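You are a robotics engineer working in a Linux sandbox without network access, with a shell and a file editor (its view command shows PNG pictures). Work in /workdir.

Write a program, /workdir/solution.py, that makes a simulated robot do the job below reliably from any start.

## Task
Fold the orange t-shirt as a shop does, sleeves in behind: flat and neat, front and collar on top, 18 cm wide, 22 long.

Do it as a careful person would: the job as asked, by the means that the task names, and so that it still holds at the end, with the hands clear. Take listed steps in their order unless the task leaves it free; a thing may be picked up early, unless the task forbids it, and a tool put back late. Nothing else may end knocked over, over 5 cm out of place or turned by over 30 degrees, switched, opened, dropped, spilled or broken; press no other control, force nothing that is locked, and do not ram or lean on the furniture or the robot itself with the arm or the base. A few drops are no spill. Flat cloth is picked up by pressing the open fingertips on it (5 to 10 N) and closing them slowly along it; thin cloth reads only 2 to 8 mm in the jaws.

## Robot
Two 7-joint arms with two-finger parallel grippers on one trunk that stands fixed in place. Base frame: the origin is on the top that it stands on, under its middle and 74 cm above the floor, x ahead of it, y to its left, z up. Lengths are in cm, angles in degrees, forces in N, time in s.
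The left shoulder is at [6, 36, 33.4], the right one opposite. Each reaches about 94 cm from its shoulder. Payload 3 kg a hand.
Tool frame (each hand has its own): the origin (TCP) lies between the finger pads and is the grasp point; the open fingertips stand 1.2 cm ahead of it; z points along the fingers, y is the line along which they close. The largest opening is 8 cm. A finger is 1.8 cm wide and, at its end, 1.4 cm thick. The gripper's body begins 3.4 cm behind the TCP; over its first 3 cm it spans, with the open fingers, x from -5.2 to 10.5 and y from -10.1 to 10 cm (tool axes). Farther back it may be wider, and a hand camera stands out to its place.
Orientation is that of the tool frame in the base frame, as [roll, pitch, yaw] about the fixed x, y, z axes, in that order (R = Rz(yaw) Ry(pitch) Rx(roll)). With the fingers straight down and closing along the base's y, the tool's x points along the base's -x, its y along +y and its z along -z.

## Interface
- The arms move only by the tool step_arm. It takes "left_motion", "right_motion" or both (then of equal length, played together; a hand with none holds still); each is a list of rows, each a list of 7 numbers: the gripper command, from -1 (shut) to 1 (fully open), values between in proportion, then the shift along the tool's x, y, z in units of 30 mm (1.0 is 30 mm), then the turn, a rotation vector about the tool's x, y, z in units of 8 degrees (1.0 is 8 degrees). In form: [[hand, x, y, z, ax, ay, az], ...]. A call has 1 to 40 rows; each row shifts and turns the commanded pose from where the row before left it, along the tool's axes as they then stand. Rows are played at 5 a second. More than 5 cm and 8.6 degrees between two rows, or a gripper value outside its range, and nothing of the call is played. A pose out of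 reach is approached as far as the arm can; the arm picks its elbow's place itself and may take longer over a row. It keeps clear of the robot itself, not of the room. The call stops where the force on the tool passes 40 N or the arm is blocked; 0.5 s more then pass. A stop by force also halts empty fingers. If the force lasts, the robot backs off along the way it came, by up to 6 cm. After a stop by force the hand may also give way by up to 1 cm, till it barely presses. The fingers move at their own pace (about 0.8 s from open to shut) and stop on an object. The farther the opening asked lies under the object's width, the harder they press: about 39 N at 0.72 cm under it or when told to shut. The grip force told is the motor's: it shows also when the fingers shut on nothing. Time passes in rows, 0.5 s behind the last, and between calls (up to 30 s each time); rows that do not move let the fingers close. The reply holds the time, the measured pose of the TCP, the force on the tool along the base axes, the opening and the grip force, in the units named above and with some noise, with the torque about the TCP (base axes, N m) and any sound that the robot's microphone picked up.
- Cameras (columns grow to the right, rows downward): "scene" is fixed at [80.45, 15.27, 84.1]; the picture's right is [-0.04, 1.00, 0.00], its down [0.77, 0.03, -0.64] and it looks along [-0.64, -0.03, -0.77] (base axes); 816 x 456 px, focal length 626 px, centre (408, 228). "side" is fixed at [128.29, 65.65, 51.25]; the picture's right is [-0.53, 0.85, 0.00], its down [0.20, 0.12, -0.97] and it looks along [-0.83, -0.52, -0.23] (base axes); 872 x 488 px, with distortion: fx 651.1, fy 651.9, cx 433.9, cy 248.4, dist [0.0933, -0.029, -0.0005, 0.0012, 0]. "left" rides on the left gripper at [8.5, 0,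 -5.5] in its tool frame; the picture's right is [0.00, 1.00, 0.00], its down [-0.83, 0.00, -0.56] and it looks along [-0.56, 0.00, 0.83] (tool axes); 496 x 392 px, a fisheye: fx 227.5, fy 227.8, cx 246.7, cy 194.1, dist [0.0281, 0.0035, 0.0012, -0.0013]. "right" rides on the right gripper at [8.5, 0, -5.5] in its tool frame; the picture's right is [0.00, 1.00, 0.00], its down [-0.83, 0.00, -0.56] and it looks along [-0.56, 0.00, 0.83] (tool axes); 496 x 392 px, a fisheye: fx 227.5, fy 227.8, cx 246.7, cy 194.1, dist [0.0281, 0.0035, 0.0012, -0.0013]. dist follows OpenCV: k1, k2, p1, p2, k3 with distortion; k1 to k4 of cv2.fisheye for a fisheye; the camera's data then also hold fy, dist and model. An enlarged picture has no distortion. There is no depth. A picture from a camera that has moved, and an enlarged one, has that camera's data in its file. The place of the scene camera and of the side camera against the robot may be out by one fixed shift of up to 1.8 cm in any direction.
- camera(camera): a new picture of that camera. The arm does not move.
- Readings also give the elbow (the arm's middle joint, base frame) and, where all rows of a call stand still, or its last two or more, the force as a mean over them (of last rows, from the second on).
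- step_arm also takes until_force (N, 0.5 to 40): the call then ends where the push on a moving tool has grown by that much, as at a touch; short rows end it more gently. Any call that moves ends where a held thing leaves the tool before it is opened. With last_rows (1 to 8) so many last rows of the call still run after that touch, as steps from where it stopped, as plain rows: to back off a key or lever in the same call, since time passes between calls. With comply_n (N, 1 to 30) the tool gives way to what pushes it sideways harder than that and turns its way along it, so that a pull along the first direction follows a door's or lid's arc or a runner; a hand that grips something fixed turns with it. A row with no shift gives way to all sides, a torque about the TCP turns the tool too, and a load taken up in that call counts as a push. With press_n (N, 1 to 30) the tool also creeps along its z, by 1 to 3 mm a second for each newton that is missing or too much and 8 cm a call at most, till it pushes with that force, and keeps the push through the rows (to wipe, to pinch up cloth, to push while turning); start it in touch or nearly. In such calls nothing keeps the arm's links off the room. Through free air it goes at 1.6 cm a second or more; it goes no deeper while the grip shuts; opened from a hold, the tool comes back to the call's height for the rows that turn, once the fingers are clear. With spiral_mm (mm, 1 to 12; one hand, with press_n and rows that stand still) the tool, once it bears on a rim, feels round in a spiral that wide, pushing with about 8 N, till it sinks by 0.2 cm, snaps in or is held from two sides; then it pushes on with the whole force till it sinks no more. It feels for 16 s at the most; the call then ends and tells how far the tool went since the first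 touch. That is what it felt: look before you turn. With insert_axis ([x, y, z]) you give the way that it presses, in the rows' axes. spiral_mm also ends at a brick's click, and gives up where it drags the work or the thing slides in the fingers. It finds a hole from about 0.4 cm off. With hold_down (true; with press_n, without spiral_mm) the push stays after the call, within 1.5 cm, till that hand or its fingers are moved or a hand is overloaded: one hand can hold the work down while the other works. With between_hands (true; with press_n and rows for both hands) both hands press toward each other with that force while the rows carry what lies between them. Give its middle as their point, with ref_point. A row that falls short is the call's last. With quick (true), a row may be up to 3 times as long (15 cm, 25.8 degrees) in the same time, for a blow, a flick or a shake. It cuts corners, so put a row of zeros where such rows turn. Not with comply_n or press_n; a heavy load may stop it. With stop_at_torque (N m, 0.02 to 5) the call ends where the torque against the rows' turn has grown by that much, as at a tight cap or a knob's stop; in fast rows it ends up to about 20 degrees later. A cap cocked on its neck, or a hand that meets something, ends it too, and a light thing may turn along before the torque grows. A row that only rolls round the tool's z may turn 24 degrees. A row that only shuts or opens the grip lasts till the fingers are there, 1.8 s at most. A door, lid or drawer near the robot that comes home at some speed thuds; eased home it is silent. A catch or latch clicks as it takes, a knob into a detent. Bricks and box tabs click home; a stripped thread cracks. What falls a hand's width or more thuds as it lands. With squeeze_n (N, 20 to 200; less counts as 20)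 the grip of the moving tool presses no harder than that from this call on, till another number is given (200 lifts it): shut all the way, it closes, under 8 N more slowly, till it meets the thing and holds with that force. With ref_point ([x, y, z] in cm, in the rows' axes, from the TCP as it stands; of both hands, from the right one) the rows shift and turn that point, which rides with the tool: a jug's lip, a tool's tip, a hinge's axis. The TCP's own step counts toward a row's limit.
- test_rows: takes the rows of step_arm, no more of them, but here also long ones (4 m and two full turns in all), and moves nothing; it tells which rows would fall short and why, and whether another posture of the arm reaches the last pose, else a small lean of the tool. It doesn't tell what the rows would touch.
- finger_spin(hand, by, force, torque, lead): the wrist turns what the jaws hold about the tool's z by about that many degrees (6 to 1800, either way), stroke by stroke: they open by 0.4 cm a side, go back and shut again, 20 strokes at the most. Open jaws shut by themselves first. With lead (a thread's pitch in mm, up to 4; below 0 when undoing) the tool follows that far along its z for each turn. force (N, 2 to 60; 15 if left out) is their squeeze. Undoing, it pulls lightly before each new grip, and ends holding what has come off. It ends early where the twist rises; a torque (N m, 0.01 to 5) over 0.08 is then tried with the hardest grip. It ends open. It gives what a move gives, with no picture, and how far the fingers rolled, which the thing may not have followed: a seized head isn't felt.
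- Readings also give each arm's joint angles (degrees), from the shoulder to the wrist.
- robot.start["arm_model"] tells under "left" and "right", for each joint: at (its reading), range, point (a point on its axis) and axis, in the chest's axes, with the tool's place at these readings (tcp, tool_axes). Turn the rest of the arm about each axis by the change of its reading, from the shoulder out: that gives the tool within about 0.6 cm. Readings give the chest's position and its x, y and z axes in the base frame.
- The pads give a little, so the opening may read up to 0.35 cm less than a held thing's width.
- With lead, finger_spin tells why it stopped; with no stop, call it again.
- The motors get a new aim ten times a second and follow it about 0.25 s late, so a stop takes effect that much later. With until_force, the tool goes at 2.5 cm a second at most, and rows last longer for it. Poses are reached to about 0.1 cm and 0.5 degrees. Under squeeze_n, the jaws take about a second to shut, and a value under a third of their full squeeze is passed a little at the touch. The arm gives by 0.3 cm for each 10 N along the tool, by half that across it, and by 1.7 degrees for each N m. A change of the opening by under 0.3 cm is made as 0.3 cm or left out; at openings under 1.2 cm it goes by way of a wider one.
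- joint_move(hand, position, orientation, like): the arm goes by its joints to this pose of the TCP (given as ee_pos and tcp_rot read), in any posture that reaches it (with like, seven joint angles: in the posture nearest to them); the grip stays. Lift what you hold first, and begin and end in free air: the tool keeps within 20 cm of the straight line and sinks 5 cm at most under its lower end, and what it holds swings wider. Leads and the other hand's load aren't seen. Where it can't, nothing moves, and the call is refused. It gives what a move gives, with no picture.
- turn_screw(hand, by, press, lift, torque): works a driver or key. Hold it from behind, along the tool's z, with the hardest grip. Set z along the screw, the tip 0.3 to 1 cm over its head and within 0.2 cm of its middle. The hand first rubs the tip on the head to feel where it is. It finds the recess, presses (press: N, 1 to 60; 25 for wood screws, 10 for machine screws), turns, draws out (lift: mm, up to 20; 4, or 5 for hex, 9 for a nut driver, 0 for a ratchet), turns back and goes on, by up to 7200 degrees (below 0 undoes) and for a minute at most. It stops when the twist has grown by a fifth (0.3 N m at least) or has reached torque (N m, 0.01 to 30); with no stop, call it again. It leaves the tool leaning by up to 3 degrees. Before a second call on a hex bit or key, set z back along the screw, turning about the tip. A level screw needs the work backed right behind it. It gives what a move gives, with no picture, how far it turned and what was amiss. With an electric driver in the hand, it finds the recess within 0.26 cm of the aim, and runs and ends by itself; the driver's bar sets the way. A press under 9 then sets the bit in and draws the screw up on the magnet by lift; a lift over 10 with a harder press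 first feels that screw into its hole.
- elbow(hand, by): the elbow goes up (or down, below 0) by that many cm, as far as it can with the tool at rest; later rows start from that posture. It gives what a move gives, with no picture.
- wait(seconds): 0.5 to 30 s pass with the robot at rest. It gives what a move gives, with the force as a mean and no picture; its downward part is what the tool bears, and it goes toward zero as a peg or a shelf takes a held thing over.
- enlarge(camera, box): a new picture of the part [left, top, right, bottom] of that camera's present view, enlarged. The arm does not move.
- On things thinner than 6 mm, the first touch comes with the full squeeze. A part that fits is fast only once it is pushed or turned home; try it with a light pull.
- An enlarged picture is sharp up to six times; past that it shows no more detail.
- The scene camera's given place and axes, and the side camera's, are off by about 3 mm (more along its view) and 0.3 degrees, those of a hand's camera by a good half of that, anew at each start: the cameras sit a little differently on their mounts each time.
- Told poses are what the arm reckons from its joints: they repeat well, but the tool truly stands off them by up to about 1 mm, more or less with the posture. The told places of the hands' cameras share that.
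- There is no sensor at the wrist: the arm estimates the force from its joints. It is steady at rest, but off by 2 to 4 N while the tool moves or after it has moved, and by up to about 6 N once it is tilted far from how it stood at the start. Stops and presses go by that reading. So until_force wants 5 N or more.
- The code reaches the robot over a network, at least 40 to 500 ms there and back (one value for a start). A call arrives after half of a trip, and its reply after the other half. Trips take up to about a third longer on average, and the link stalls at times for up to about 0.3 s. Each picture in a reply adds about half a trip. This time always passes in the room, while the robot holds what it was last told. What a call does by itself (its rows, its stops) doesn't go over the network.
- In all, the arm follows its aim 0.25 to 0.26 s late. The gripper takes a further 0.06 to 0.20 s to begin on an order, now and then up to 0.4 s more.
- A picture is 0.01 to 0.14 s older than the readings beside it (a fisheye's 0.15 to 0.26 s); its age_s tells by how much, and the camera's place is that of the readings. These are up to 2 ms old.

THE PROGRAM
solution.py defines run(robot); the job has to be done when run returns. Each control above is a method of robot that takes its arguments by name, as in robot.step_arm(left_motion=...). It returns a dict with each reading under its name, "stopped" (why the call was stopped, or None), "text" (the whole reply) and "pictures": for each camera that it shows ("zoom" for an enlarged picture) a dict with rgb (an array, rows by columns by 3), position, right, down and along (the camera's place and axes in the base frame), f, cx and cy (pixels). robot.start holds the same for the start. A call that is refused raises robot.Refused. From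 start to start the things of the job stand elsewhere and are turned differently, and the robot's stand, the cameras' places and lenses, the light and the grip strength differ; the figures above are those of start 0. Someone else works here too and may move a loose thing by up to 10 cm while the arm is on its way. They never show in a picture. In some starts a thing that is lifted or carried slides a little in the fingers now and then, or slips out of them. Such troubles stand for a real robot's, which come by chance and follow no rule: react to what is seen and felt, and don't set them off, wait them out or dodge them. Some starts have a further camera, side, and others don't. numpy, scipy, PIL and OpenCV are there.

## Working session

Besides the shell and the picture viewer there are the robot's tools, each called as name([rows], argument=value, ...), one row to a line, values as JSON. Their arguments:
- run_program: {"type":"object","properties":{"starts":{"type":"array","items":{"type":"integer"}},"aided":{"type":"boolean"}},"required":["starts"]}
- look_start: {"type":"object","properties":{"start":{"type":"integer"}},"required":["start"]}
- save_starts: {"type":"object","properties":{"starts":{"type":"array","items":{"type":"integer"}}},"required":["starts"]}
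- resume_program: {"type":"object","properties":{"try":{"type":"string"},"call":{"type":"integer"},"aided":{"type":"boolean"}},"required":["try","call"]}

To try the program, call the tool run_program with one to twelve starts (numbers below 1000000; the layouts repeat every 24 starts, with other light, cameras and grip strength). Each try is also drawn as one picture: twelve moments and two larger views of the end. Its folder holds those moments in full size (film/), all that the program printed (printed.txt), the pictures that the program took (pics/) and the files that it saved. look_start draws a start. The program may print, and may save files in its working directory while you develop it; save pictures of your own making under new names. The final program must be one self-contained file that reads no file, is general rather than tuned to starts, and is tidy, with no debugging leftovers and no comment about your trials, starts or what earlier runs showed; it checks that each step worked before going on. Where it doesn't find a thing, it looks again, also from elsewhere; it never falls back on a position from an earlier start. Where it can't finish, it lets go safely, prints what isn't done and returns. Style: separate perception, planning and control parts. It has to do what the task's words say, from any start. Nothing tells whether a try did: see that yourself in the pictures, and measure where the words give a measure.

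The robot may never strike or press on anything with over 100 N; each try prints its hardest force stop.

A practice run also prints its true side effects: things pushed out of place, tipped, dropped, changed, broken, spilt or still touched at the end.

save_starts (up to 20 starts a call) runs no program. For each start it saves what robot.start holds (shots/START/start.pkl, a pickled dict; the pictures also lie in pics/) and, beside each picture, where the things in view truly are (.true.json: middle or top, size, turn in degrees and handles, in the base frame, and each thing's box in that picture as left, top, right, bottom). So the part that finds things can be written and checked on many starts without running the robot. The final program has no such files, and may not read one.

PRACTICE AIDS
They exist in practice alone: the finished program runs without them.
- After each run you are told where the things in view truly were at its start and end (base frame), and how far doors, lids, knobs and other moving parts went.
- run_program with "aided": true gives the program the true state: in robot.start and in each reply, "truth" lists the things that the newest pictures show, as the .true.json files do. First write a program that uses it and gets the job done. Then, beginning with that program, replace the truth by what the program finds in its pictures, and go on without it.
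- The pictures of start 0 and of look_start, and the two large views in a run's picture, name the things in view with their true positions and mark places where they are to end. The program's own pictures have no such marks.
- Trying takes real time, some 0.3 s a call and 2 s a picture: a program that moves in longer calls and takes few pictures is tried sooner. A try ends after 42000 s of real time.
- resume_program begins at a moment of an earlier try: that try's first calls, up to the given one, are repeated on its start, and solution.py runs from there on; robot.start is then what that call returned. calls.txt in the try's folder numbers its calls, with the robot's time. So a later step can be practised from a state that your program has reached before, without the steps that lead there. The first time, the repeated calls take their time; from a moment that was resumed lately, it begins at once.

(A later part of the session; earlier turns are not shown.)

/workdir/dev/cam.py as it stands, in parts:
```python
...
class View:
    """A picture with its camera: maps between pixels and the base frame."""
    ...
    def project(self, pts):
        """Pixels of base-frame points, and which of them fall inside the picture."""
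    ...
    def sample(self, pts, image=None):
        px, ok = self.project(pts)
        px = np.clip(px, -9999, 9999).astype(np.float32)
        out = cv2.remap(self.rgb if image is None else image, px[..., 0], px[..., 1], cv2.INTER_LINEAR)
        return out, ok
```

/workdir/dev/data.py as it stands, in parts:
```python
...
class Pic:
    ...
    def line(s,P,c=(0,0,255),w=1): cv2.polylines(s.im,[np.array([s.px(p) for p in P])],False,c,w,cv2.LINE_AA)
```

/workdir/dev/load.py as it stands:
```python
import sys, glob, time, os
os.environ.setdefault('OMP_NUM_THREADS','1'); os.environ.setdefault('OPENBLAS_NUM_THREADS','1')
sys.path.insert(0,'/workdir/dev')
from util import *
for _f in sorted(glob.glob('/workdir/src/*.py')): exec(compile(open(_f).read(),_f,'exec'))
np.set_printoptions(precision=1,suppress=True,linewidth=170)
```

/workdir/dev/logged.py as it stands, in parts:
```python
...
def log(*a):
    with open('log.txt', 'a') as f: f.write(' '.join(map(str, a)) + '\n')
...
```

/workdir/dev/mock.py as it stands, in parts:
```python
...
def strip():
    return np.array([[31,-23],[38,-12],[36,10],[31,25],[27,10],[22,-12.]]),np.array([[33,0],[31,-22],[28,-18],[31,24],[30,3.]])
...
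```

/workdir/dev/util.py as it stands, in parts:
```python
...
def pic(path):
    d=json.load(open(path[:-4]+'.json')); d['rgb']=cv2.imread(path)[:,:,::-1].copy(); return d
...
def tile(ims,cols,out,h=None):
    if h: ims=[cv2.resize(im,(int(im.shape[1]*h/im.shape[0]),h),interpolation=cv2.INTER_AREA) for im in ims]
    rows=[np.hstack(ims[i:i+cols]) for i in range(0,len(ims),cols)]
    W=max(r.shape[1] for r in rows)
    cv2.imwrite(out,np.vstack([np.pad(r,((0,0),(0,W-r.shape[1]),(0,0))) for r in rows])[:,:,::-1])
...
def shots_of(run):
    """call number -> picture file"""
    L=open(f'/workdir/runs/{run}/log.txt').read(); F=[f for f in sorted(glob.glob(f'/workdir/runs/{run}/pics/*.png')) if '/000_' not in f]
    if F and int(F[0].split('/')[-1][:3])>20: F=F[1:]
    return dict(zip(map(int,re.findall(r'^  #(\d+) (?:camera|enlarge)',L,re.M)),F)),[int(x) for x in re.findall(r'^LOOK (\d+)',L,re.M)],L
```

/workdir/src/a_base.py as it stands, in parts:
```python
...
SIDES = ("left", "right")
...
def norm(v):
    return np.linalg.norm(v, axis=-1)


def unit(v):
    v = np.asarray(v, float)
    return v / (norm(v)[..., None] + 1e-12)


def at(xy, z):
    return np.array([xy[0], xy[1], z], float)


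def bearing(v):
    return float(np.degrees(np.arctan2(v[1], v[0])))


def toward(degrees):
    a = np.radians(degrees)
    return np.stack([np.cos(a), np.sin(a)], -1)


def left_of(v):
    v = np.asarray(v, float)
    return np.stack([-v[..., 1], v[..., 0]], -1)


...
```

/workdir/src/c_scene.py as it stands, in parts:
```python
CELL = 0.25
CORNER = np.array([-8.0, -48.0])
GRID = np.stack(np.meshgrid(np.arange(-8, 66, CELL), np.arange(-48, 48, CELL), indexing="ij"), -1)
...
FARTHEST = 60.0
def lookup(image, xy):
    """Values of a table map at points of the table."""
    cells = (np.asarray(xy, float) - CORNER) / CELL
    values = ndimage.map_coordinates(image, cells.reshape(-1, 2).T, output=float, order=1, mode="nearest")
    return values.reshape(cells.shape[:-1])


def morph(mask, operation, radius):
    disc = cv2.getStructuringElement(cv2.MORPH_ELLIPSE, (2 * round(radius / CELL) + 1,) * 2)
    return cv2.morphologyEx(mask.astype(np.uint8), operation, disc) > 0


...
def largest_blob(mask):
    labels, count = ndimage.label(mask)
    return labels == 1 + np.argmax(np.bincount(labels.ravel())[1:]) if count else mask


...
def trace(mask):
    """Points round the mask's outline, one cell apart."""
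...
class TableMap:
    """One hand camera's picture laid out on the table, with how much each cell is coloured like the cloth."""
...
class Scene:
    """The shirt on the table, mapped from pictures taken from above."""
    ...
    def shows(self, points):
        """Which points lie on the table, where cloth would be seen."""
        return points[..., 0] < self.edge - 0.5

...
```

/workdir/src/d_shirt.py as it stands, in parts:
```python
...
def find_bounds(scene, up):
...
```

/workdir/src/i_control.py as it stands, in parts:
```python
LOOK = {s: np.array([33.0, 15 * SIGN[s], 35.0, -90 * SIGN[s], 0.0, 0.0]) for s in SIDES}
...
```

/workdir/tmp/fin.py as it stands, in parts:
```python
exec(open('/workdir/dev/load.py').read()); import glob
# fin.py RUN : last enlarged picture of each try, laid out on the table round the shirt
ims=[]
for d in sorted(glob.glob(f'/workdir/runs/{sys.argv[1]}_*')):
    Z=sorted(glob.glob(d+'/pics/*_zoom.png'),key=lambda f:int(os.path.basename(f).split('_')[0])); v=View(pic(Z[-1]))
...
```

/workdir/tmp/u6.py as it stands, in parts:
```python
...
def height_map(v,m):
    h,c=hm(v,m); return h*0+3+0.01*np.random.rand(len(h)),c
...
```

```bash
cd /workdir && for s in 196 204; do grep -v "^  " runs/029_start$s/log.txt | grep -B5 "out of reach" | grep -v TRUTH | cut -c1-200; done; python3 - <<'E'
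import re,json,glob,numpy as np
for f in sorted(glob.glob('runs/029_*/log.txt')):
    L=[l for l in open(f) if l.startswith(('TRUTH','TROUBLE'))]
    for i,l in enumerate(L):
        if 'moved' in l:
            T=[json.loads(x.split(' ',2)[2]) for x in L[max(0,i-3):i+2] if x.startswith('TRUTH')]
            print(f[5:17],l.strip()[:22],[t['middle'][:2] for t in T])
E
```

```text
NOTE width 32.18213741980949 limit 42.5
LOOK 66 area 1143.5 edge 44.625 star 39.25
NOTE laid (0.6, 1.36, array([4.2, 0. , 1. ])) None
STEP fold 4
TROUBLE Starting over: a crease of the shirt is out of reach.
LOOK 241 area 617.875 edge 44.5 star 32.4375
NOTE final strip [17.6 42.5  1.6] 83 off 1.1 z 4.3 open 0.46 true 0.57
STEP fold 14
reach [array([33.2, -1.9]), array([26.9, -2.1])] 0s None
TROUBLE Starting over: a crease of the shirt is out of reach.Traceback (most recent call last):
  File "<stdin>", line 7, in <module>
KeyError: 'middle'
```

```bash
cd /workdir && grep -m1 TRUTH runs/029_start206/log.txt | cut -c1-600; python3 - <<'E'
import re,json,glob,numpy as np
for f in sorted(glob.glob('runs/029_*/log.txt')):
    L=[l for l in open(f) if l.startswith(('LOOK','TRUTH','TROUBLE'))]
    for i,l in enumerate(L):
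        if 'moved' in l:
            T=[json.loads(x.split(' ',2)[2]) for x in L[max(0,i-3):i+2] if x.startswith('TRUTH')]
            print(f[5:17],l.strip()[:22],[t['neck'][:2] for t in T])
E
RUN=029 python3 dev/zoom.py 4 390 196:3 204:13 204:3 206:4 
```

```text
TRUTH 3 {"name": "orange t-shirt", "centre": [18.5, 7.0, 2.8], "corners": [[14.1, -4.9, 0.7], [28.4, 7.0, 3.8], [25.9, 16.5, 1.3], [7.3, 8.1, 1.1]], "top_z": 7.3, "own_corners": [[20.0, 13.4, 0.2], [11.4, 10.1, 0.2], [8.8, 7.0, 0.1], [26.5, 11.8, 0.1]], "lies_open": 0.21, "neck": [16.9, -3.0, 0.2]}
029_start204 TROUBLE step 4 failed: [[31.1, -20.1], [31.1, -20.1], [31.1, -20.1]]
029_start204 TROUBLE step 17 failed [[32.9, 20.7], [32.9, 20.7], [32.9, 20.7]]
029_start206 TROUBLE step 5 failed: [[32.0, -21.1], [32.0, -21.1], [32.0, -21.1]]
029_start209 TROUBLE step 10 failed [[30.5, -16.2], [30.5, -16.2], [30.5, -16.2]]
029_start210 TROUBLE step 12 failed [[27.3, -17.8], [27.3, -17.8], [27.3, -17.8]]
```

View /workdir/tmp/s.jpg

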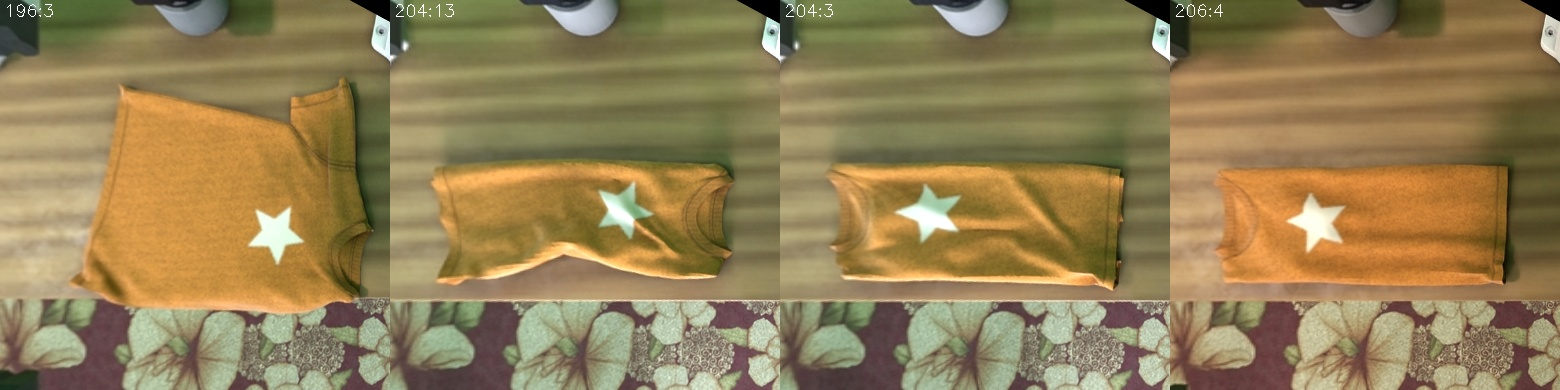

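```bash
cd /workdir && cat dev/load.py dev/util.py | head -50; cat > tmp/hm.py <<'E'
exec(open('/workdir/dev/load.py').read()); import glob
ims=[]
for s in sys.argv[2:]:
    d=f'/workdir/runs/{sys.argv[1]}_start{s}'; key=lambda f:int(os.path.basename(f).split('_')[0])
    V=[View(pic(sorted(glob.glob(d+f'/pics/*_{k}.png'),key=key)[-1])) for k in SIDES]; sc=Scene(V,1.2)
    m=morph(sc.mask,cv2.MORPH_CLOSE,1.5); h,c=height_map(V,m); H=np.zeros(m.shape); H[m]=h; C=np.zeros(m.shape); C[m]=c
    i,j=((sc.centre-CORNER)/CELL).astype(int); cut=lambda a:cv2.resize(a[i-60:i+60,j-60:j+60],(260,260),interpolation=0)
    a=cv2.applyColorMap(np.uint8(np.clip(cut(H)*50,0,255)),cv2.COLORMAP_JET)[...,::-1].copy(); cv2.putText(a,s,(4,16),0,.55,(255,255,255),1)
    ims.append(a); ims.append(np.uint8(np.clip(cut(C)*255,0,255))[...,None].repeat(3,2))
tile(ims,6,'/workdir/tmp/s.jpg')
E
python3 tmp/hm.py 029 192 193 196 199 202 204 206 209 212; grep TRUTH runs/029_start20[24]/log.txt | awk -F: '{a[$1]=$0} END{for(k in a)print a[k]}' | cut -c1-330
```

```text
import sys, glob, time, os
os.environ.setdefault('OMP_NUM_THREADS','1'); os.environ.setdefault('OPENBLAS_NUM_THREADS','1')
sys.path.insert(0,'/workdir/dev')
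from util import *
for _f in sorted(glob.glob('/workdir/src/*.py')): exec(compile(open(_f).read(),_f,'exec'))
np.set_printoptions(precision=1,suppress=True,linewidth=170)
import json, cv2, numpy as np, pickle, glob
def pic(path):
    d=json.load(open(path[:-4]+'.json')); d['rgb']=cv2.imread(path)[:,:,::-1].copy(); return d
def start(i): return pickle.load(open(f'/workdir/shots/{i}/start.pkl','rb'))
def tile(ims,cols,out,h=None):
    if h: ims=[cv2.resize(im,(int(im.shape[1]*h/im.shape[0]),h),interpolation=cv2.INTER_AREA) for im in ims]
    rows=[np.hstack(ims[i:i+cols]) for i in range(0,len(ims),cols)]
    W=max(r.shape[1] for r in rows)
    cv2.imwrite(out,np.vstack([np.pad(r,((0,0),(0,W-r.shape[1]),(0,0))) for r in rows])[:,:,::-1])
import re
def shots_of(run):
    """call number -> picture file"""
    L=open(f'/workdir/runs/{run}/log.txt').read(); F=[f for f in sorted(glob.glob(f'/workdir/runs/{run}/pics/*.png')) if '/000_' not in f]
    if F and int(F[0].split('/')[-1][:3])>20: F=F[1:]
    return dict(zip(map(int,re.findall(r'^  #(\d+) (?:camera|enlarge)',L,re.M)),F)),[int(x) for x in re.findall(r'^LOOK (\d+)',L,re.M)],L
runs/029_start204/log.txt:TRUTH 356 {"name": "orange t-shirt", "centre": [32.5, 7.2, 1.4], "corners": [[23.5, -2.1, 2.5], [39.4, -2.6, 2.9], [41.8, 19.1, 0.9], [22.9, 17.5, 0.5]], "top_z": 4.9, "own_corners": [[25.3, 11.6, 0.1], [40.0, 14.5, 0.5], [28.6, 13.4, 1.4], [35.2, 11.6, 0.6]], "lies_open": 0.29, "neck": [32.8, 19.2, 0.2
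runs/029_start202/log.txt:TRUTH 247 {"name": "orange t-shirt", "centre": [33.8, 7.1, 1.5], "corners": [[40.7, -2.2, 2.9], [43.3, 18.3, 1.8], [27.7, 19.8, 0.9], [24.2, -1.7, 2.6]], "top_z": 4.6, "own_corners": [[27.3, 14.5, 0.2], [39.9, 10.1, 0.7], [30.0, 13.7, 1.9], [40.4, 11.5, 0.5]], "lies_open": 0.27, "neck": [35.4, 18.4, 0.2
```

View /workdir/tmp/s.jpg

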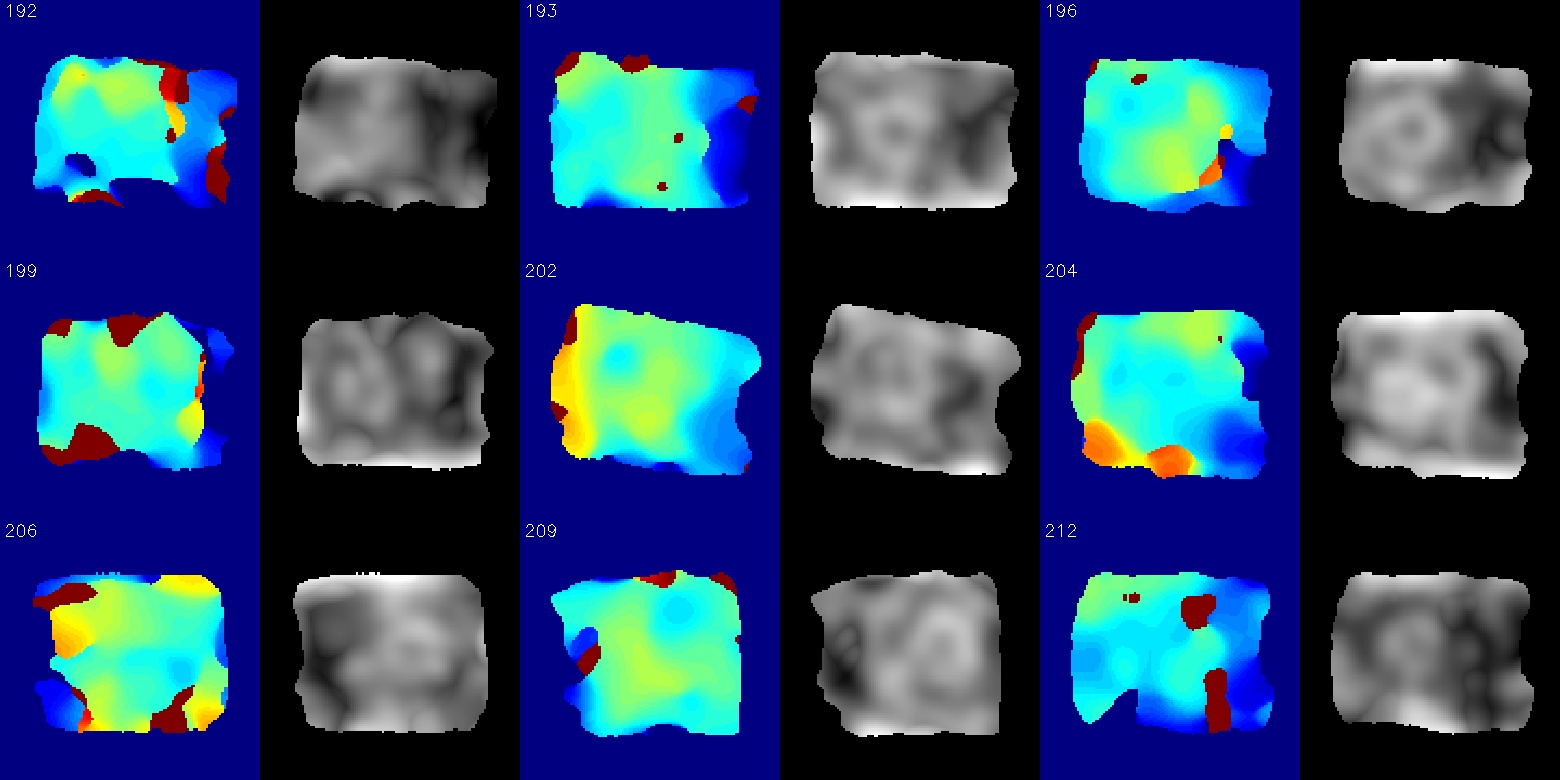

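```bash
cd /workdir && awk '/NOTE waited/{f=1} f' runs/029_start199/log.txt | grep -v TRUTH | cut -c1-125 | head -32; cat > tmp/ag.py <<'E'
exec(open('/workdir/dev/load.py').read())
rows=[]
for run in sorted(glob.glob('/workdir/runs/029_*')):
    P,N,L=shots_of(os.path.basename(run)); parts=re.split(r'^LOOK',L,flags=re.M)[1:]; edge=FARTHEST
    for j,(n,part) in enumerate(zip(N,parts)):
        if 'NOTE done' in part: break
        R=[l for l in part.split('\n') if l.startswith('reach') and not l.endswith('None')]
        if not R: continue
        pts=[np.array(eval(m)) for m in re.findall(r'\(array\((\[.*?\])\)',R[0])]
        cams=[int(x) for x in re.findall(r'^  #(\d+) camera',part,re.M)][:len(pts)]
        sc=Scene([View(pic(P[n-2+k])) for k in range(2)],1.0 if 'final strip' in part else .5,edge); edge=sc.edge
        for c,p in zip(cams,pts): rows.append((run[-3:],j,'moved' in part,{k:getattr(sc,k) for k in('depth','print','edge')},P[c],p))
pickle.dump(rows,open('/workdir/tmp/ag.pkl','wb')); print(len(rows))
E
time python3 tmp/ag.py
```

```text
NOTE waited [17.9 21.9  3.3] 88 4.2
  #83 enlarge {'camera': 'left', 'box': [182, 57, 327, 207]} t=None real=1 T=1915 stop=None
  #84 step_arm {'left_motion': 14, 'right_motion': 14} t=194.5 real=3 T=1918 stop=None
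      l p=[40.05, 32.94, 41.23] F=[0.5, -0.8, -0.5] w=8.0 q=[33, -44, -22, 143, -15, 79, -70]
      r p=[30.01, 5.9, 9.6] F=[-1.3, -0.5, 0.2] w=5.0 q=[37, 16, 21, 140, -14, 26, 71]
  #85 camera {'camera': 'right'} t=None real=1 T=1919 stop=None
  #86 step_arm {'right_motion': 6} t=196.6 real=30 T=1949 stop=None
      r p=[30.02, 5.93, 2.4] F=[-1.3, -1.1, 5.4] w=5.0 q=[43, 28, 14, 137, -22, 17, 78]
  #87 step_arm {'right_motion': 1} t=197.5 real=28 T=1977 stop=None
      r p=[30.02, 5.93, 2.35] F=[-1.7, -0.9, 7.6] w=5.0 q=[43, 28, 14, 138, -22, 16, 78]
  #88 step_arm {'right_motion': 1} t=198.4 real=26 T=2004 stop=None
      r p=[30.02, 5.92, 2.35] F=[-1.7, -1.0, 7.7] w=5.0 q=[43, 28, 14, 138, -22, 16, 78]
  #89 step_arm {'left_motion': 4, 'right_motion': 4} t=199.9 real=29 T=2033 stop=None
      l p=[39.98, 32.91, 41.19] F=[-0.2, -0.6, -0.8] w=8.0 q=[33, -44, -22, 143, -15, 79, -70]
      r p=[29.94, 5.9, 12.11] F=[-0.3, -0.8, 0.0] w=5.0 q=[36, 12, 23, 141, -10, 29, 69]
NOTE pat at [ 4.7 -1.5]
  #90 step_arm {'left_motion': 14, 'right_motion': 14} t=203.5 real=3 T=2036 stop=None
      l p=[32.91, 14.85, 36.18] F=[1.6, -1.0, -0.2] w=8.0 q=[43, -39, -4, 150, -3, 69, -49]
      r p=[32.93, -15.03, 36.26] F=[-1.3, -0.8, 0.0] w=8.0 q=[36, -39, 2, 150, 1, 69, -53]
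  #91 camera {'camera': 'left'} t=None real=1 T=2037 stop=None
  #92 camera {'camera': 'right'} t=None real=1 T=2038 stop=None
NOTE patted [18.1 22.1  3. ] 88 3.9
  #93 enlarge {'camera': 'left', 'box': [183, 56, 329, 206]} t=None real=1 T=2040 stop=None
  #94 step_arm {'left_motion': 14, 'right_motion': 14} t=208.1 real=3 T=2043 stop=None
      l p=[39.93, 32.83, 41.16] F=[0.2, -1.4, -1.4] w=8.0 q=[33, -43, -22, 143, -15, 79, -70]
      r p=[38.21, 3.66, 9.68] F=[-0.7, 0.4, 1.1] w=5.0 q=[48, 18, 3, 135, -2, 28, -126]
  #95 camera {'camera': 'right'} t=None real=1 T=2044 stop=None
  #96 step_arm {'right_motion': 6} t=210.3 real=28 T=2071 stop=None
      r p=[38.21, 3.64, 2.42] F=[-0.5, -2.7, 4.8] w=5.0 q=[49, 29, 1, 133, -2, 18, -126]
  #97 step_arm {'right_motion': 1} t=211.1 real=27 T=2098 stop=None
      r p=[38.28, 3.71, 2.24] F=[-2.0, -3.3, 9.7] w=5.0 q=[49, 29, 2, 133, -3, 18, -126]
  #98 step_arm {'right_motion': 1} t=212.0 real=29 T=2127 stop=None
315
real	0m14.184s
user	0m13.296s
sys	0m1.069s
```

```bash
cd /workdir && cat > tmp/ag2.py <<'E'
exec(open('/workdir/dev/load.py').read())
def parts(self, now, view, point):
    distance = norm(GRID - point)
    warmth = now.light[..., 0] - now.light[..., 2]
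    around = now.seen & (distance < 11) & self.shows(GRID) & ~morph(self.print, cv2.MORPH_DILATE, 1.5)
    sight = [lookup(self.depth, GRID + (view.pos[:2] - GRID) * z / view.pos[2]) for z in range(8)]
    cloth, table = around & (self.depth > 1.0), around & (np.max(sight, 0) < -2.0)
    bare = now.seen & (distance < 25) & self.shows(GRID) & (np.max(sight, 0) < -2.0)
    if not (cloth.any() and bare.any()): return 9,0,0
    high, low = np.percentile(warmth[cloth], 60), np.percentile(warmth[table if table.sum() > 300 else bare], 40)
    w=warmth>(high+low)/2; n=distance<6
    return high-low,(n&w&table).sum()/16,(n&~w&cloth).sum()/16
rows=pickle.load(open('/workdir/tmp/ag.pkl','rb')); ims=[]
for r,j,mv,d,f,p in rows:
    if not mv: continue
    s=Scene.__new__(Scene); s.__dict__.update(d); v=View(pic(f)); now=TableMap(v); o=parts(s,now,v,p); print(r,j,np.round(o,2).tolist())
    if o[0]<.25 or o[1]+o[2]>8:
        im=v.rgb.copy(); O=trace(s.depth>0); px,ok=v.project(np.c_[O,0*O[:,0]+.5])
        for q in px[ok]: cv2.circle(im,tuple(np.int32(q).tolist()),1,(0,255,255),-1)
        cv2.circle(im,tuple(np.int32(v.project(at(p,.5))[0]).tolist()),5,(0,0,255),-1); ims.append(im)
tile(ims,3,'/workdir/tmp/s.jpg')
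E
python3 tmp/ag2.py
```

```text
204 3 [0.32, 0.0, 15.25]
204 3 [0.58, 0.0, 0.0]
204 16 [0.24, 0.0, 15.0]
204 16 [0.59, 0.0, 0.0]
206 4 [0.48, 0.0, 8.12]
206 4 [0.6, 0.0, 0.0]
209 9 [0.62, 0.0, 0.0]
209 9 [0.52, 0.0, 9.75]
210 11 [0.54, 0.0, 10.44]
210 11 [0.61, 0.0, 0.0]
```

View /workdir/tmp/s.jpg

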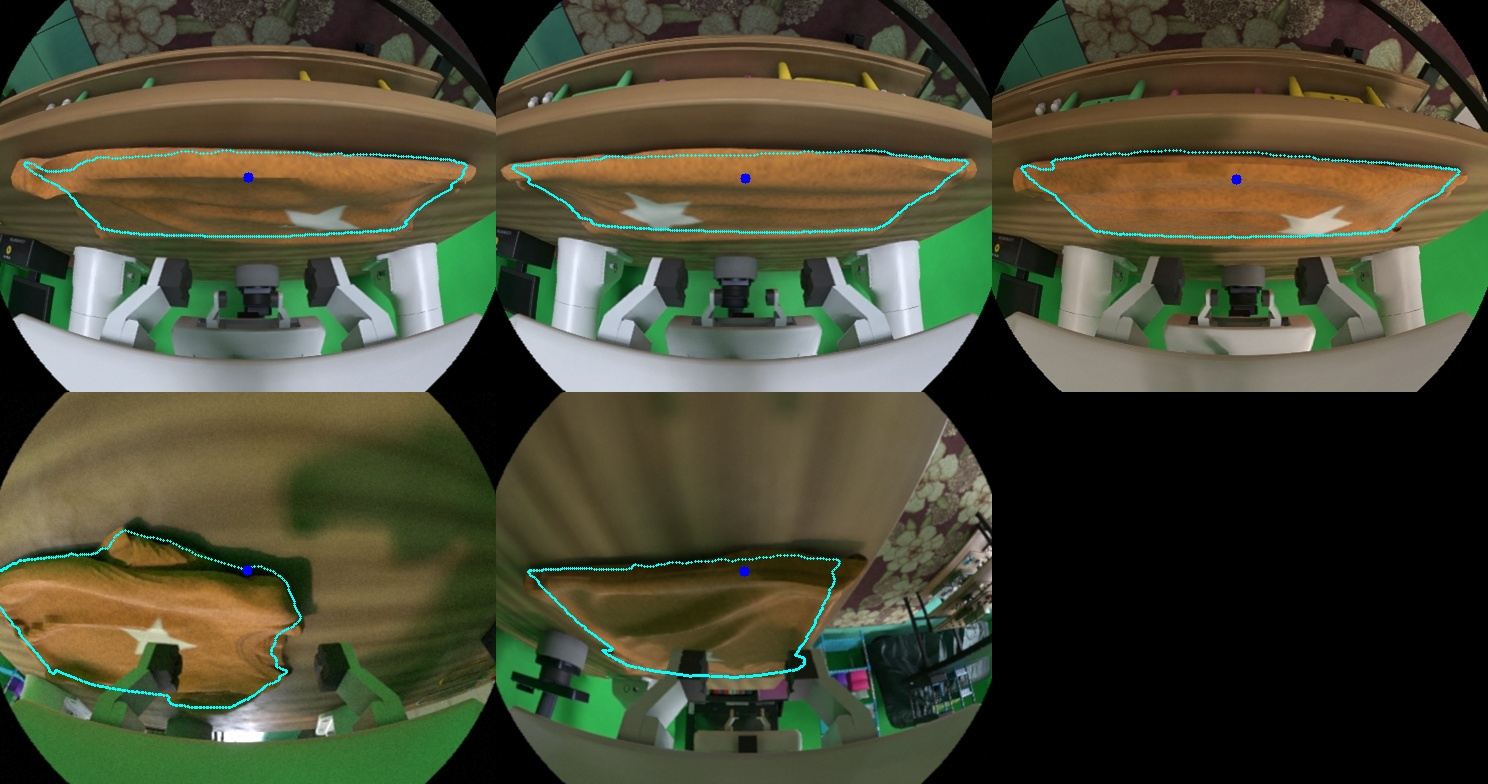

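```bash
cd /workdir && cat > tmp/ag3.py <<'E'
exec(open('/workdir/dev/load.py').read())
def parts(self, now, view, point):
    distance = norm(GRID - point)
    warmth = now.light[..., 0] - now.light[..., 2]
    around = now.seen & (distance < 11) & self.shows(GRID) & ~morph(self.print, cv2.MORPH_DILATE, 1.5)
    sight = [lookup(self.depth, GRID + (view.pos[:2] - GRID) * z / view.pos[2]) for z in range(8)]
    cloth, table = around & (self.depth > 1.0), around & (np.max(sight, 0) < -2.0)
    bare = now.seen & (distance < 25) & self.shows(GRID) & (np.max(sight, 0) < -2.0)
    if not (cloth.any() and bare.any()): return 9,0,0,0,0
    high, low = np.percentile(warmth[cloth], 60), np.percentile(warmth[table if table.sum() > 300 else bare], 40)
    w=(warmth-low)/max(high-low,.01); n=distance<6
    return high-low,(n&(w>.5)&table).sum()/16,*[(n&(w<t)&cloth).sum()/16 for t in (.5,.3,.15)]
rows=pickle.load(open('/workdir/tmp/ag.pkl','rb')); out={}; rng=np.random.default_rng(0); sh={}
for r,j,mv,d,f,p in rows:
    v=View(pic(f)); now=TableMap(v); w=sh.setdefault((r,j),toward(rng.uniform(0,360)))
    for k in (0,3,6):
        s=Scene.__new__(Scene); c=np.round(k*w/CELL).astype(int); s.edge=d['edge']; s.depth=np.roll(d['depth'],c,(0,1)); s.print=np.roll(d['print'],c,(0,1))
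        out.setdefault(k,{}).setdefault((r,j),[]).append(parts(s,now,v,p+k*w))
pickle.dump(out,open('/workdir/tmp/ag3.pkl','wb'))
for con,col,lim in ((.25,2,8),(.15,3,8),(.15,3,5),(.15,4,8),(.15,4,5),(.15,4,3),(.15,2,16)):
    print(con,col,lim,[round(np.mean([any(o[0]<con or o[1]+o[col]>lim for o in O) for O in out[k].values()]),3) for k in out])
E
time python3 tmp/ag3.py
```

```text
0.25 2 8 [np.float64(0.05), np.float64(0.522), np.float64(0.931)]
0.15 3 8 [np.float64(0.013), np.float64(0.365), np.float64(0.855)]
0.15 3 5 [np.float64(0.025), np.float64(0.642), np.float64(0.925)]
0.15 4 8 [np.float64(0.0), np.float64(0.252), np.float64(0.792)]
0.15 4 5 [np.float64(0.006), np.float64(0.522), np.float64(0.881)]
0.15 4 3 [np.float64(0.019), np.float64(0.698), np.float64(0.925)]
0.15 2 16 [np.float64(0.0), np.float64(0.088), np.float64(0.711)]
real	0m36.477s
user	0m35.814s
sys	0m0.335s
```

```bash
cd /workdir && cat > tmp/size.py <<'E'
exec(open('/workdir/dev/load.py').read()); import glob
ims=[]
for d in sorted(glob.glob(f'/workdir/runs/{sys.argv[1]}_*'))[:11]:
    key=lambda f:int(os.path.basename(f).split('_')[0]); last=lambda k:View(pic(sorted(glob.glob(d+f'/pics/*_{k}.png'),key=key)[-1]))
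    v=last('zoom'); sc=Scene([last(k) for k in SIDES],1.2); T=json.loads([l for l in open(d+'/log.txt') if l.startswith('TRUTH')][-1].split(' ',2)[2])
    b=find_bounds(sc,unit(np.array(T['neck'][:2])-sc.centre)); c=sc.centre; k=13; h=15; a=np.arange(-h,h,1/k); R=np.array([left_of(b.up),b.up])
    uv=np.dstack(np.meshgrid(a,a,indexing='ij')); g=c+uv@R; z=np.interp(uv[...,1],[-5,6,11],[1.5,1.3,0.6])
    im=v.sample(np.dstack([g,z]))[0].astype(float); im=np.clip(im*215/np.percentile(im[...,0],95),0,255).astype(np.uint8)
    px=lambda p:np.int32(np.round((((np.array(p)[...,:2]-c)@R.T)+h)*k))[...,::-1]
    cv2.polylines(im,[px(sc.outline)],True,(0,255,255),1)
    for p in T['corners']+[T['neck']]: cv2.circle(im,tuple(px(p).tolist()),3,(0,0,255),-1)
    for t in range(0,30): cv2.line(im,(t*k,380),(t*k,390 if t%5 else 370),(255,255,255),1); cv2.line(im,(0,t*k),(6 if t%5 else 14,t*k),(255,255,255),1)
    cv2.putText(im,f'{d[-3:]} {b.width:.1f}x{b.length:.1f}',(20,16),0,.55,(255,255,255),1); ims.append(im)
print(v.pos,[last(k).pos for k in SIDES]); tile(ims,4,'/workdir/tmp/s.jpg')
E
python3 tmp/size.py 029
```

```text
[33.  23.2 41.5] [array([33. , 23.2, 41.5]), array([ 33.1, -23.5,  41.5])]
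```

View /workdir/tmp/s.jpg

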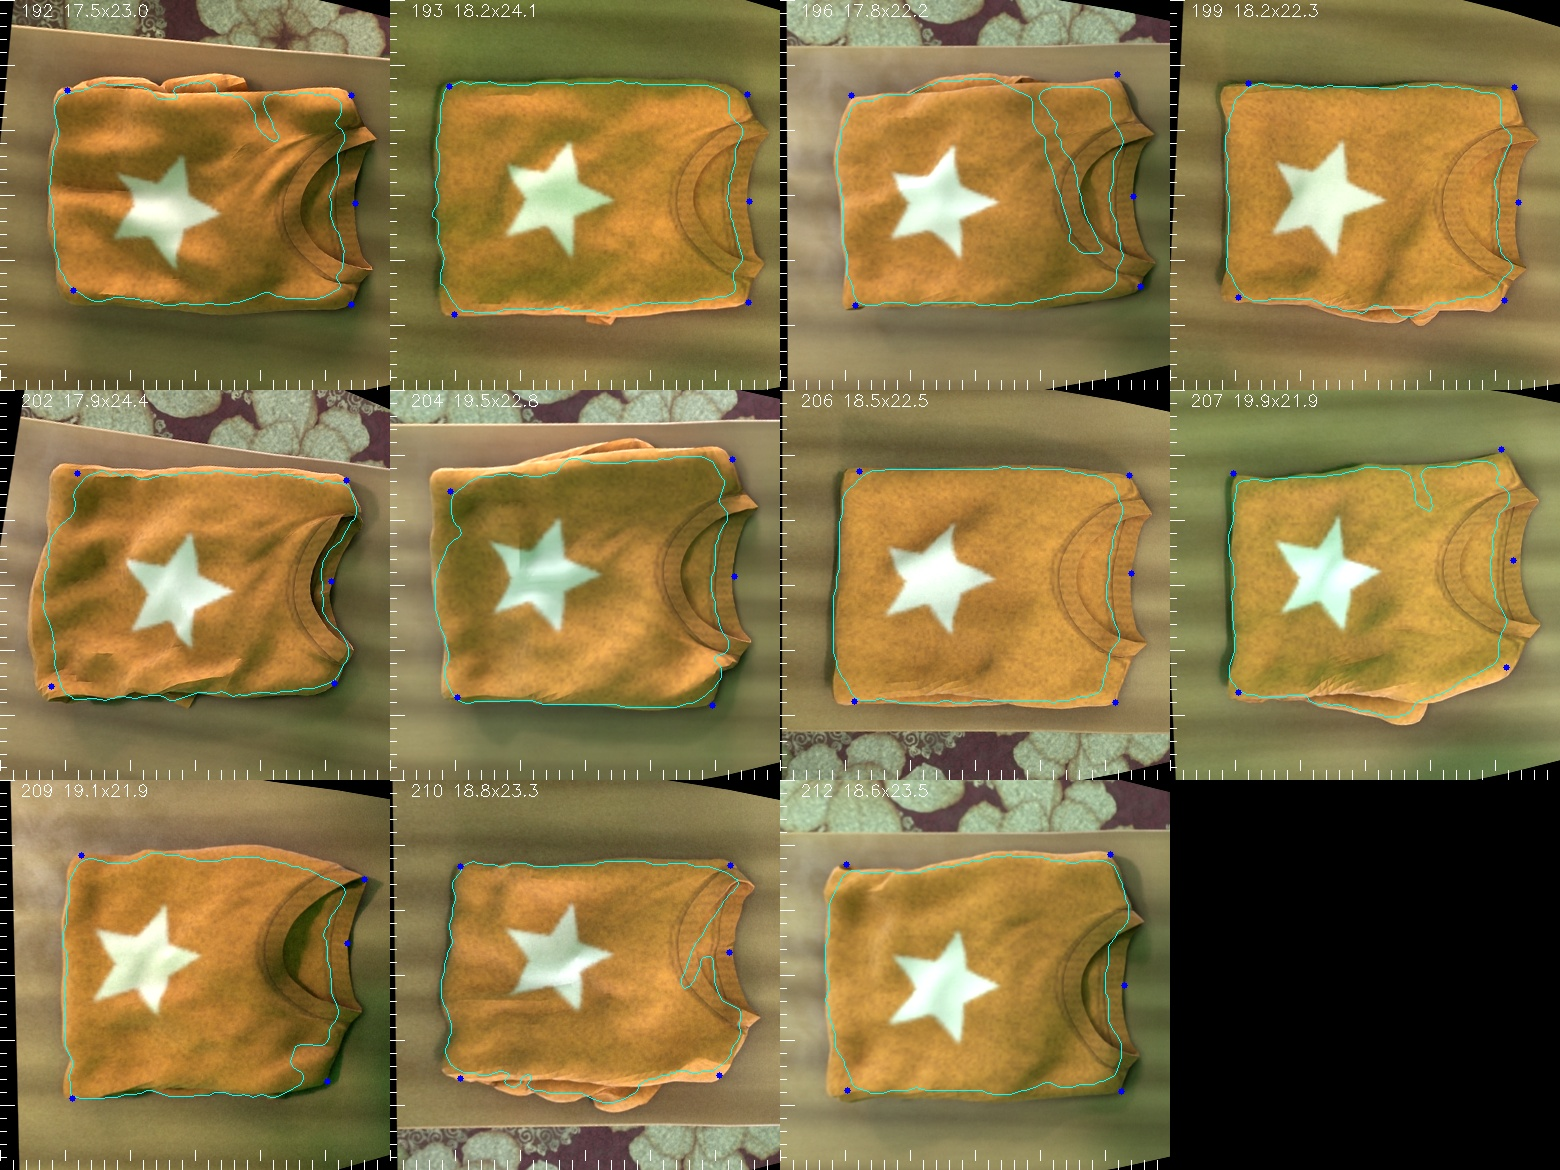

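```bash
cd /workdir
ls runs/027_start170/pics | wc -l; cat > tmp/fp.py <<'E'
exec(open('/workdir/dev/load.py').read())
def footprint(sc):
    masks=[m.cloth(sc.edge)[0] for m in sc.maps]; nearer=np.argmin([np.where(m.seen,norm(GRID-v.pos[:2]),99) for m,v in zip(sc.maps,sc.views)],0)
    return largest_blob(morph(np.choose(nearer,masks)&morph(sc.mask,cv2.MORPH_DILATE,2.5)|sc.mask,cv2.MORPH_CLOSE,1.0))
def box(mask,up):
    O=trace(mask); ways=toward(bearing(up)+np.arange(-30,30.1,.5)); s=np.stack([np.ptp(O@a.T,axis=0)+CELL for a in (left_of(ways),ways)],1); b=np.argmin(s.prod(1))
    return ways[b],s[b],mask.sum()/16/s[b].prod(),O
rows=[]; ims=[]
for run in sorted(glob.glob('/workdir/runs/02[79]_*')):
    P,N,L=shots_of(os.path.basename(run)); parts=re.split(r'^LOOK',L,flags=re.M)[1:]; edge=float(re.findall(r'edge (\S+)',L)[0]); TR={int(n):json.loads(t) for n,t in re.findall(r'^TRUTH (\d+) (.*)',L,re.M)}
    S=lambda n,l:Scene([View(pic(P[n-2+k])) for k in range(2)],l,edge)
    for j,(n,part) in enumerate(zip(N,parts)):
        if 'final packet' not in part: continue
        R=[l for l in parts[j-1].split('\n') if l.startswith('reach') and not l.endswith('None')][-1]; pts=np.array([eval(m) for m in re.findall(r'\(array\((\[.*?\])\)',R)])
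        a,b=S(N[j-1],1.0),S(n,1.2); up=unit(np.array(TR[N[j-1]-1]['neck'][:2])-a.centre)
        ua,sa,fa,Oa=box(footprint(a),up); ub,sb,fb,Ob=box(footprint(b),up); _,s0,f0,_=box(morph(b.mask,cv2.MORPH_CLOSE,1.5),up)
        half=(Oa@ua).max()-pts.mean(0)@ua; star=(a.star.middle-pts.mean(0))@ua; neck=(Ob@ub).max()-np.array(TR[n-1]['neck'][:2])@ub
        rows.append([*sa,100*fa,half,star,*sb,100*fb,*s0,100*f0,neck,TR[n-1]['top_z']]); print(run[-12:],j,np.array(rows[-1]))
rows=np.array(rows); print(rows.mean(0),rows.std(0),sep='\n'); print('len-half',np.mean(rows[:,6]-rows[:,3]),np.std(rows[:,6]-rows[:,3]),'len-star',np.mean(rows[:,6]-rows[:,4]),np.std(rows[:,6]-rows[:,4]))
E
python3 tmp/fp.py
```

```text
250
027_start168 7 [18.9 41.4 81.2 22.4  9.8 19.  21.6 80.7 18.2 21.5 82.6  1.4  6.4]
027_start170 4 [18.9 43.3 85.  24.3  9.4 18.5 24.9 87.1 18.2 23.  87.1  1.   4.8]
027_start170 13 [17.  43.3 87.1 23.1  6.6 16.5 22.7 85.2 16.5 21.5 85.1  1.2  6.2]
027_start171 8 [16.7 41.2 92.1 22.8  7.9 18.8 23.9 85.4 18.3 22.5 84.6  1.8  4.9]
027_start173 5 [18.1 44.1 90.3 23.3  7.4 19.7 23.2 86.9 19.5 22.2 84.8  1.7  4.4]
027_start173 14 [19.4 43.3 86.2 22.9  8.7 18.6 22.1 87.  18.2 21.9 83.5  2.3  5.2]
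027_start174 10 [18.1 44.5 89.1 24.   7.8 18.4 24.5 84.7 18.1 22.  85.6  1.6  5. ]
027_start176 8 [18.5 43.7 89.2 23.7  7.4 20.1 24.6 83.5 20.1 22.4 83.   2.6  4.9]
027_start176 15 [17.8 44.3 92.5 23.6  7.6 19.5 25.1 85.3 19.  23.5 87.8  1.6  4.5]
027_start177 8 [19.7 43.4 84.9 23.3  6.8 21.  24.3 82.9 20.4 22.8 81.5  0.6  4.4]
027_start179 6 [17.8 39.9 82.6 22.8  9.3 18.2 23.5 80.8 17.9 22.8 82.1  1.4  5.9]
027_start179 13 [17.7 42.5 91.4 22.3  9.  19.9 24.2 82.7 19.7 23.  83.   1.5  4.2]
027_start179 20 [17.3 43.7 86.1 22.8  6.9 17.6 22.1 86.7 16.9 21.4 86.7  1.3  5.1]
027_start181 7 [17.8 44.7 90.7 23.7  6.9 19.  23.7 87.1 18.4 22.2 87.2  1.4  4.3]
027_start181 14 [18.7 44.9 90.3 23.3  6.7 20.4 24.1 85.9 19.9 22.5 86.8  1.8  4.3]
027_start184 9 [17.9 41.7 83.2 22.3  9.7 17.5 24.3 82.2 17.2 24.3 82.   1.6  5.3]
027_start184 14 [16.9 43.1 90.8 22.2  8.8 17.2 24.4 86.1 17.  24.4 84.3  0.5  4.8]
027_start187 4 [18.  43.7 91.2 23.7  8.4 19.5 24.9 85.3 19.2 23.  86.4  1.5  4.7]
027_start190 7 [18.1 43.6 85.9 24.4  7.9 18.2 23.8 90.2 17.9 22.  90.2  1.4  4.9]
029_start192 10 [16.6 44.2 90.1 23.6  8.  18.5 24.3 85.9 17.9 22.2 87.6  1.1  4.4]
029_start193 8 [19.1 43.9 89.  24.   8.3 18.9 25.5 87.6 18.3 23.5 90.3  1.1  4.4]
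029_start196 6 [19.9 43.3 85.2 23.2  8.1 21.2 24.3 81.2 20.8 21.8 83.4  1.   4.1]
029_start196 13 [18.2 43.8 87.9 23.   7.8 18.  23.3 88.4 17.7 21.3 88.6  1.3  4.7]
029_start199 4 [17.8 44.  90.8 23.   7.1 18.7 23.2 86.3 17.9 22.2 87.8  0.7  4.2]
029_start202 11 [18.6 44.  85.1 23.3 10.6 18.2 24.  85.9 17.7 23.9 85.8  1.9  4.8]
029_start204 5 [18.1 44.8 90.2 23.4  6.9 22.2 23.2 80.8 21.5 20.8 83.2  2.   3.9]
029_start204 18 [18.9 44.3 90.8 23.2  7.4 20.7 23.7 84.6 19.5 22.2 87.2  1.2  4.8]
029_start206 6 [17.8 44.2 93.7 23.2  7.1 18.7 24.1 89.3 18.1 22.5 91.   1.4  4.1]
029_start207 6 [17.  42.  89.5 23.2  8.4 19.5 24.5 79.9 19.2 22.6 79.5  2.   4.9]
029_start207 15 [17.7 45.3 90.7 24.3  7.6 20.2 24.4 83.4 20.1 21.3 83.   1.8  4.6]
029_start209 18 [18.2 44.1 90.4 23.   6.8 19.  23.5 87.5 18.7 21.2 89.3  1.4  4.7]
029_start210 14 [17.3 44.2 87.4 24.   7.7 18.1 25.3 83.7 18.1 23.9 82.6  1.4  6.1]
029_start210 20 [17.1 44.7 91.3 22.8  8.3 18.7 23.8 83.7 18.4 22.8 81.6  1.8  4.9]
029_start212 10 [18.5 43.5 91.6 22.7  8.6 19.  24.  88.  18.6 23.4 86.1  1.1  4.1]
[18.1 43.5 88.6 23.3  8.  19.  23.9 85.  18.6 22.5 85.3  1.4  4.8]
[0.8 1.1 3.  0.6 1.  1.2 0.9 2.6 1.1 0.9 2.8 0.4 0.6]
len-half 0.6368380242880969 0.774133581755544 len-star 15.910570088763674 1.2654715282490936
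```

```bash
cd /workdir && cat tmp/f9.py | head -20; python3 tmp/f9.py 029 | cut -c1-230; grep -B8 -A4 "step 3 failed" runs/029_start212/log.txt | grep -v TRUTH | cut -c1-200
```

```text
import re,glob,sys
for pat in sys.argv[1:]:
  n=0
  for f in sorted(glob.glob(f'/workdir/runs/{pat}_*/log.txt')):
    L=[l for l in open(f).read().split('\n') if not l.startswith('TRUTH')]; n+=sum(l.startswith('reach') and not l.endswith('None') for l in L); step=''
    for i,l in enumerate(L):
        if l.startswith('STEP'): step=l[5:9]
        m=re.search(r"step_arm \{'\w+': (\d+).*stopped in row (\d+) \((\w)\w+ hand\): the force on the tool passed its limit at (\d+)",l)
        if m:
            s=m[3]; prev=[x for x in L[max(i-8,0):i] if x.startswith(f'      {s} p')][-1:]; now=[x for x in L[i:i+3] if x.startswith(f'      {s} p')][0]
            sh=lambda x:re.sub(r' q=.*','',x.strip()[2:])
            print(f.split('/')[3],step,f'row {m[2]}/{m[1]}',m[4],'N |',sh(prev[0]) if prev else '','->',sh(now))
  print(pat,'steps',n)
029_start204 fold row 1/3 48 N | p=[29.78, -13.34, 1.63] F=[-0.5, -0.8, 1.5] w=3.56 -> p=[29.78, -13.3, 1.58] F=[-0.5, -0.5, 5.4] w=1.46
029_start209 hang row 1/1 47 N | p=[16.95, 9.02, 1.6] F=[-0.6, 1.4, 17.1] w=6.24 -> p=[16.94, 8.99, 1.58] F=[-0.9, -2.0, 10.5] w=6.27
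029_start209 fold row 1/3 54 N | p=[38.39, 24.25, 1.69] F=[-0.8, 2.4, 5.3] w=3.6 -> p=[38.35, 24.28, 1.76] F=[-0.7, 0.4, 2.0] w=0.36
029_start210 hang row 1/3 49 N | p=[21.31, 12.85, 1.5] F=[0.0, -0.2, 1.0] w=6.71 -> p=[21.28, 12.96, 1.53] F=[-0.9, -2.5, 5.6] w=0.34
029_start210 hang row 1/3 58 N | p=[25.78, -17.99, 1.84] F=[-0.4, 0.4, 6.8] w=2.81 -> p=[25.75, -17.9, 1.78] F=[-0.1, 3.5, 14.0] w=0.26
029_start216 fold row 1/3 47 N | p=[31.68, -10.07, 1.61] F=[0.5, 0.1, 1.0] w=3.62 -> p=[31.68, -10.0, 1.6] F=[-0.1, 0.7, 2.9] w=0.3
029 steps 159
      l p=[32.71, 12.81, 47.15] F=[0.8, -2.2, -2.0] w=0.36 q=[78, -47, -22, 138, -27, 83, -159]
      r p=[33.39, -13.12, 47.03] F=[-0.7, 1.1, 0.8] w=0.56 q=[33, -30, -5, 128, 20, 94, 14]
NOTE width 24.891862222749207 limit 42.5
  #56 elbow {'hand': 'left', 'by': 10} t=156.5 real=26 T=1591 stop=None
      l p=[32.72, 12.83, 47.15] F=[1.5, -2.5, -1.2] w=0.36 q=[54, -43, -6, 139, -14, 77, -171]
  #57 step_arm {'left_motion': 28, 'right_motion': 28} t=161.9 real=113 T=1704 stop=None
      l p=[37.81, -23.53, 45.62] F=[-8.6, 0.4, -3.9] w=0.36 q=[56, 28, -8, 65, 38, 97, -198]
      r p=[13.96, -24.31, 45.75] F=[7.8, -2.9, 4.4] w=0.58 q=[3, -53, 2, 149, 31, 134, 102]
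TROUBLE step 3 failed: an arm fell short of its goal
  #58 step_arm {'left_motion': 24, 'right_motion': 24} t=167.9 real=126 T=1830 stop=None
      l p=[28.45, 12.57, 7.25] F=[-0.8, -2.0, -1.7] w=0.36 q=[51, 4, -9, 161, 57, 31, -155]
      r p=[26.59, -11.64, 6.86] F=[-1.3, 1.3, 0.8] w=0.54 q=[26, 4, 23, 164, 7, 22, 31]
  #59 step_arm {'left_motion': 1, 'right_motion': 1} t=169.4 real=35 T=1865 stop=None
```

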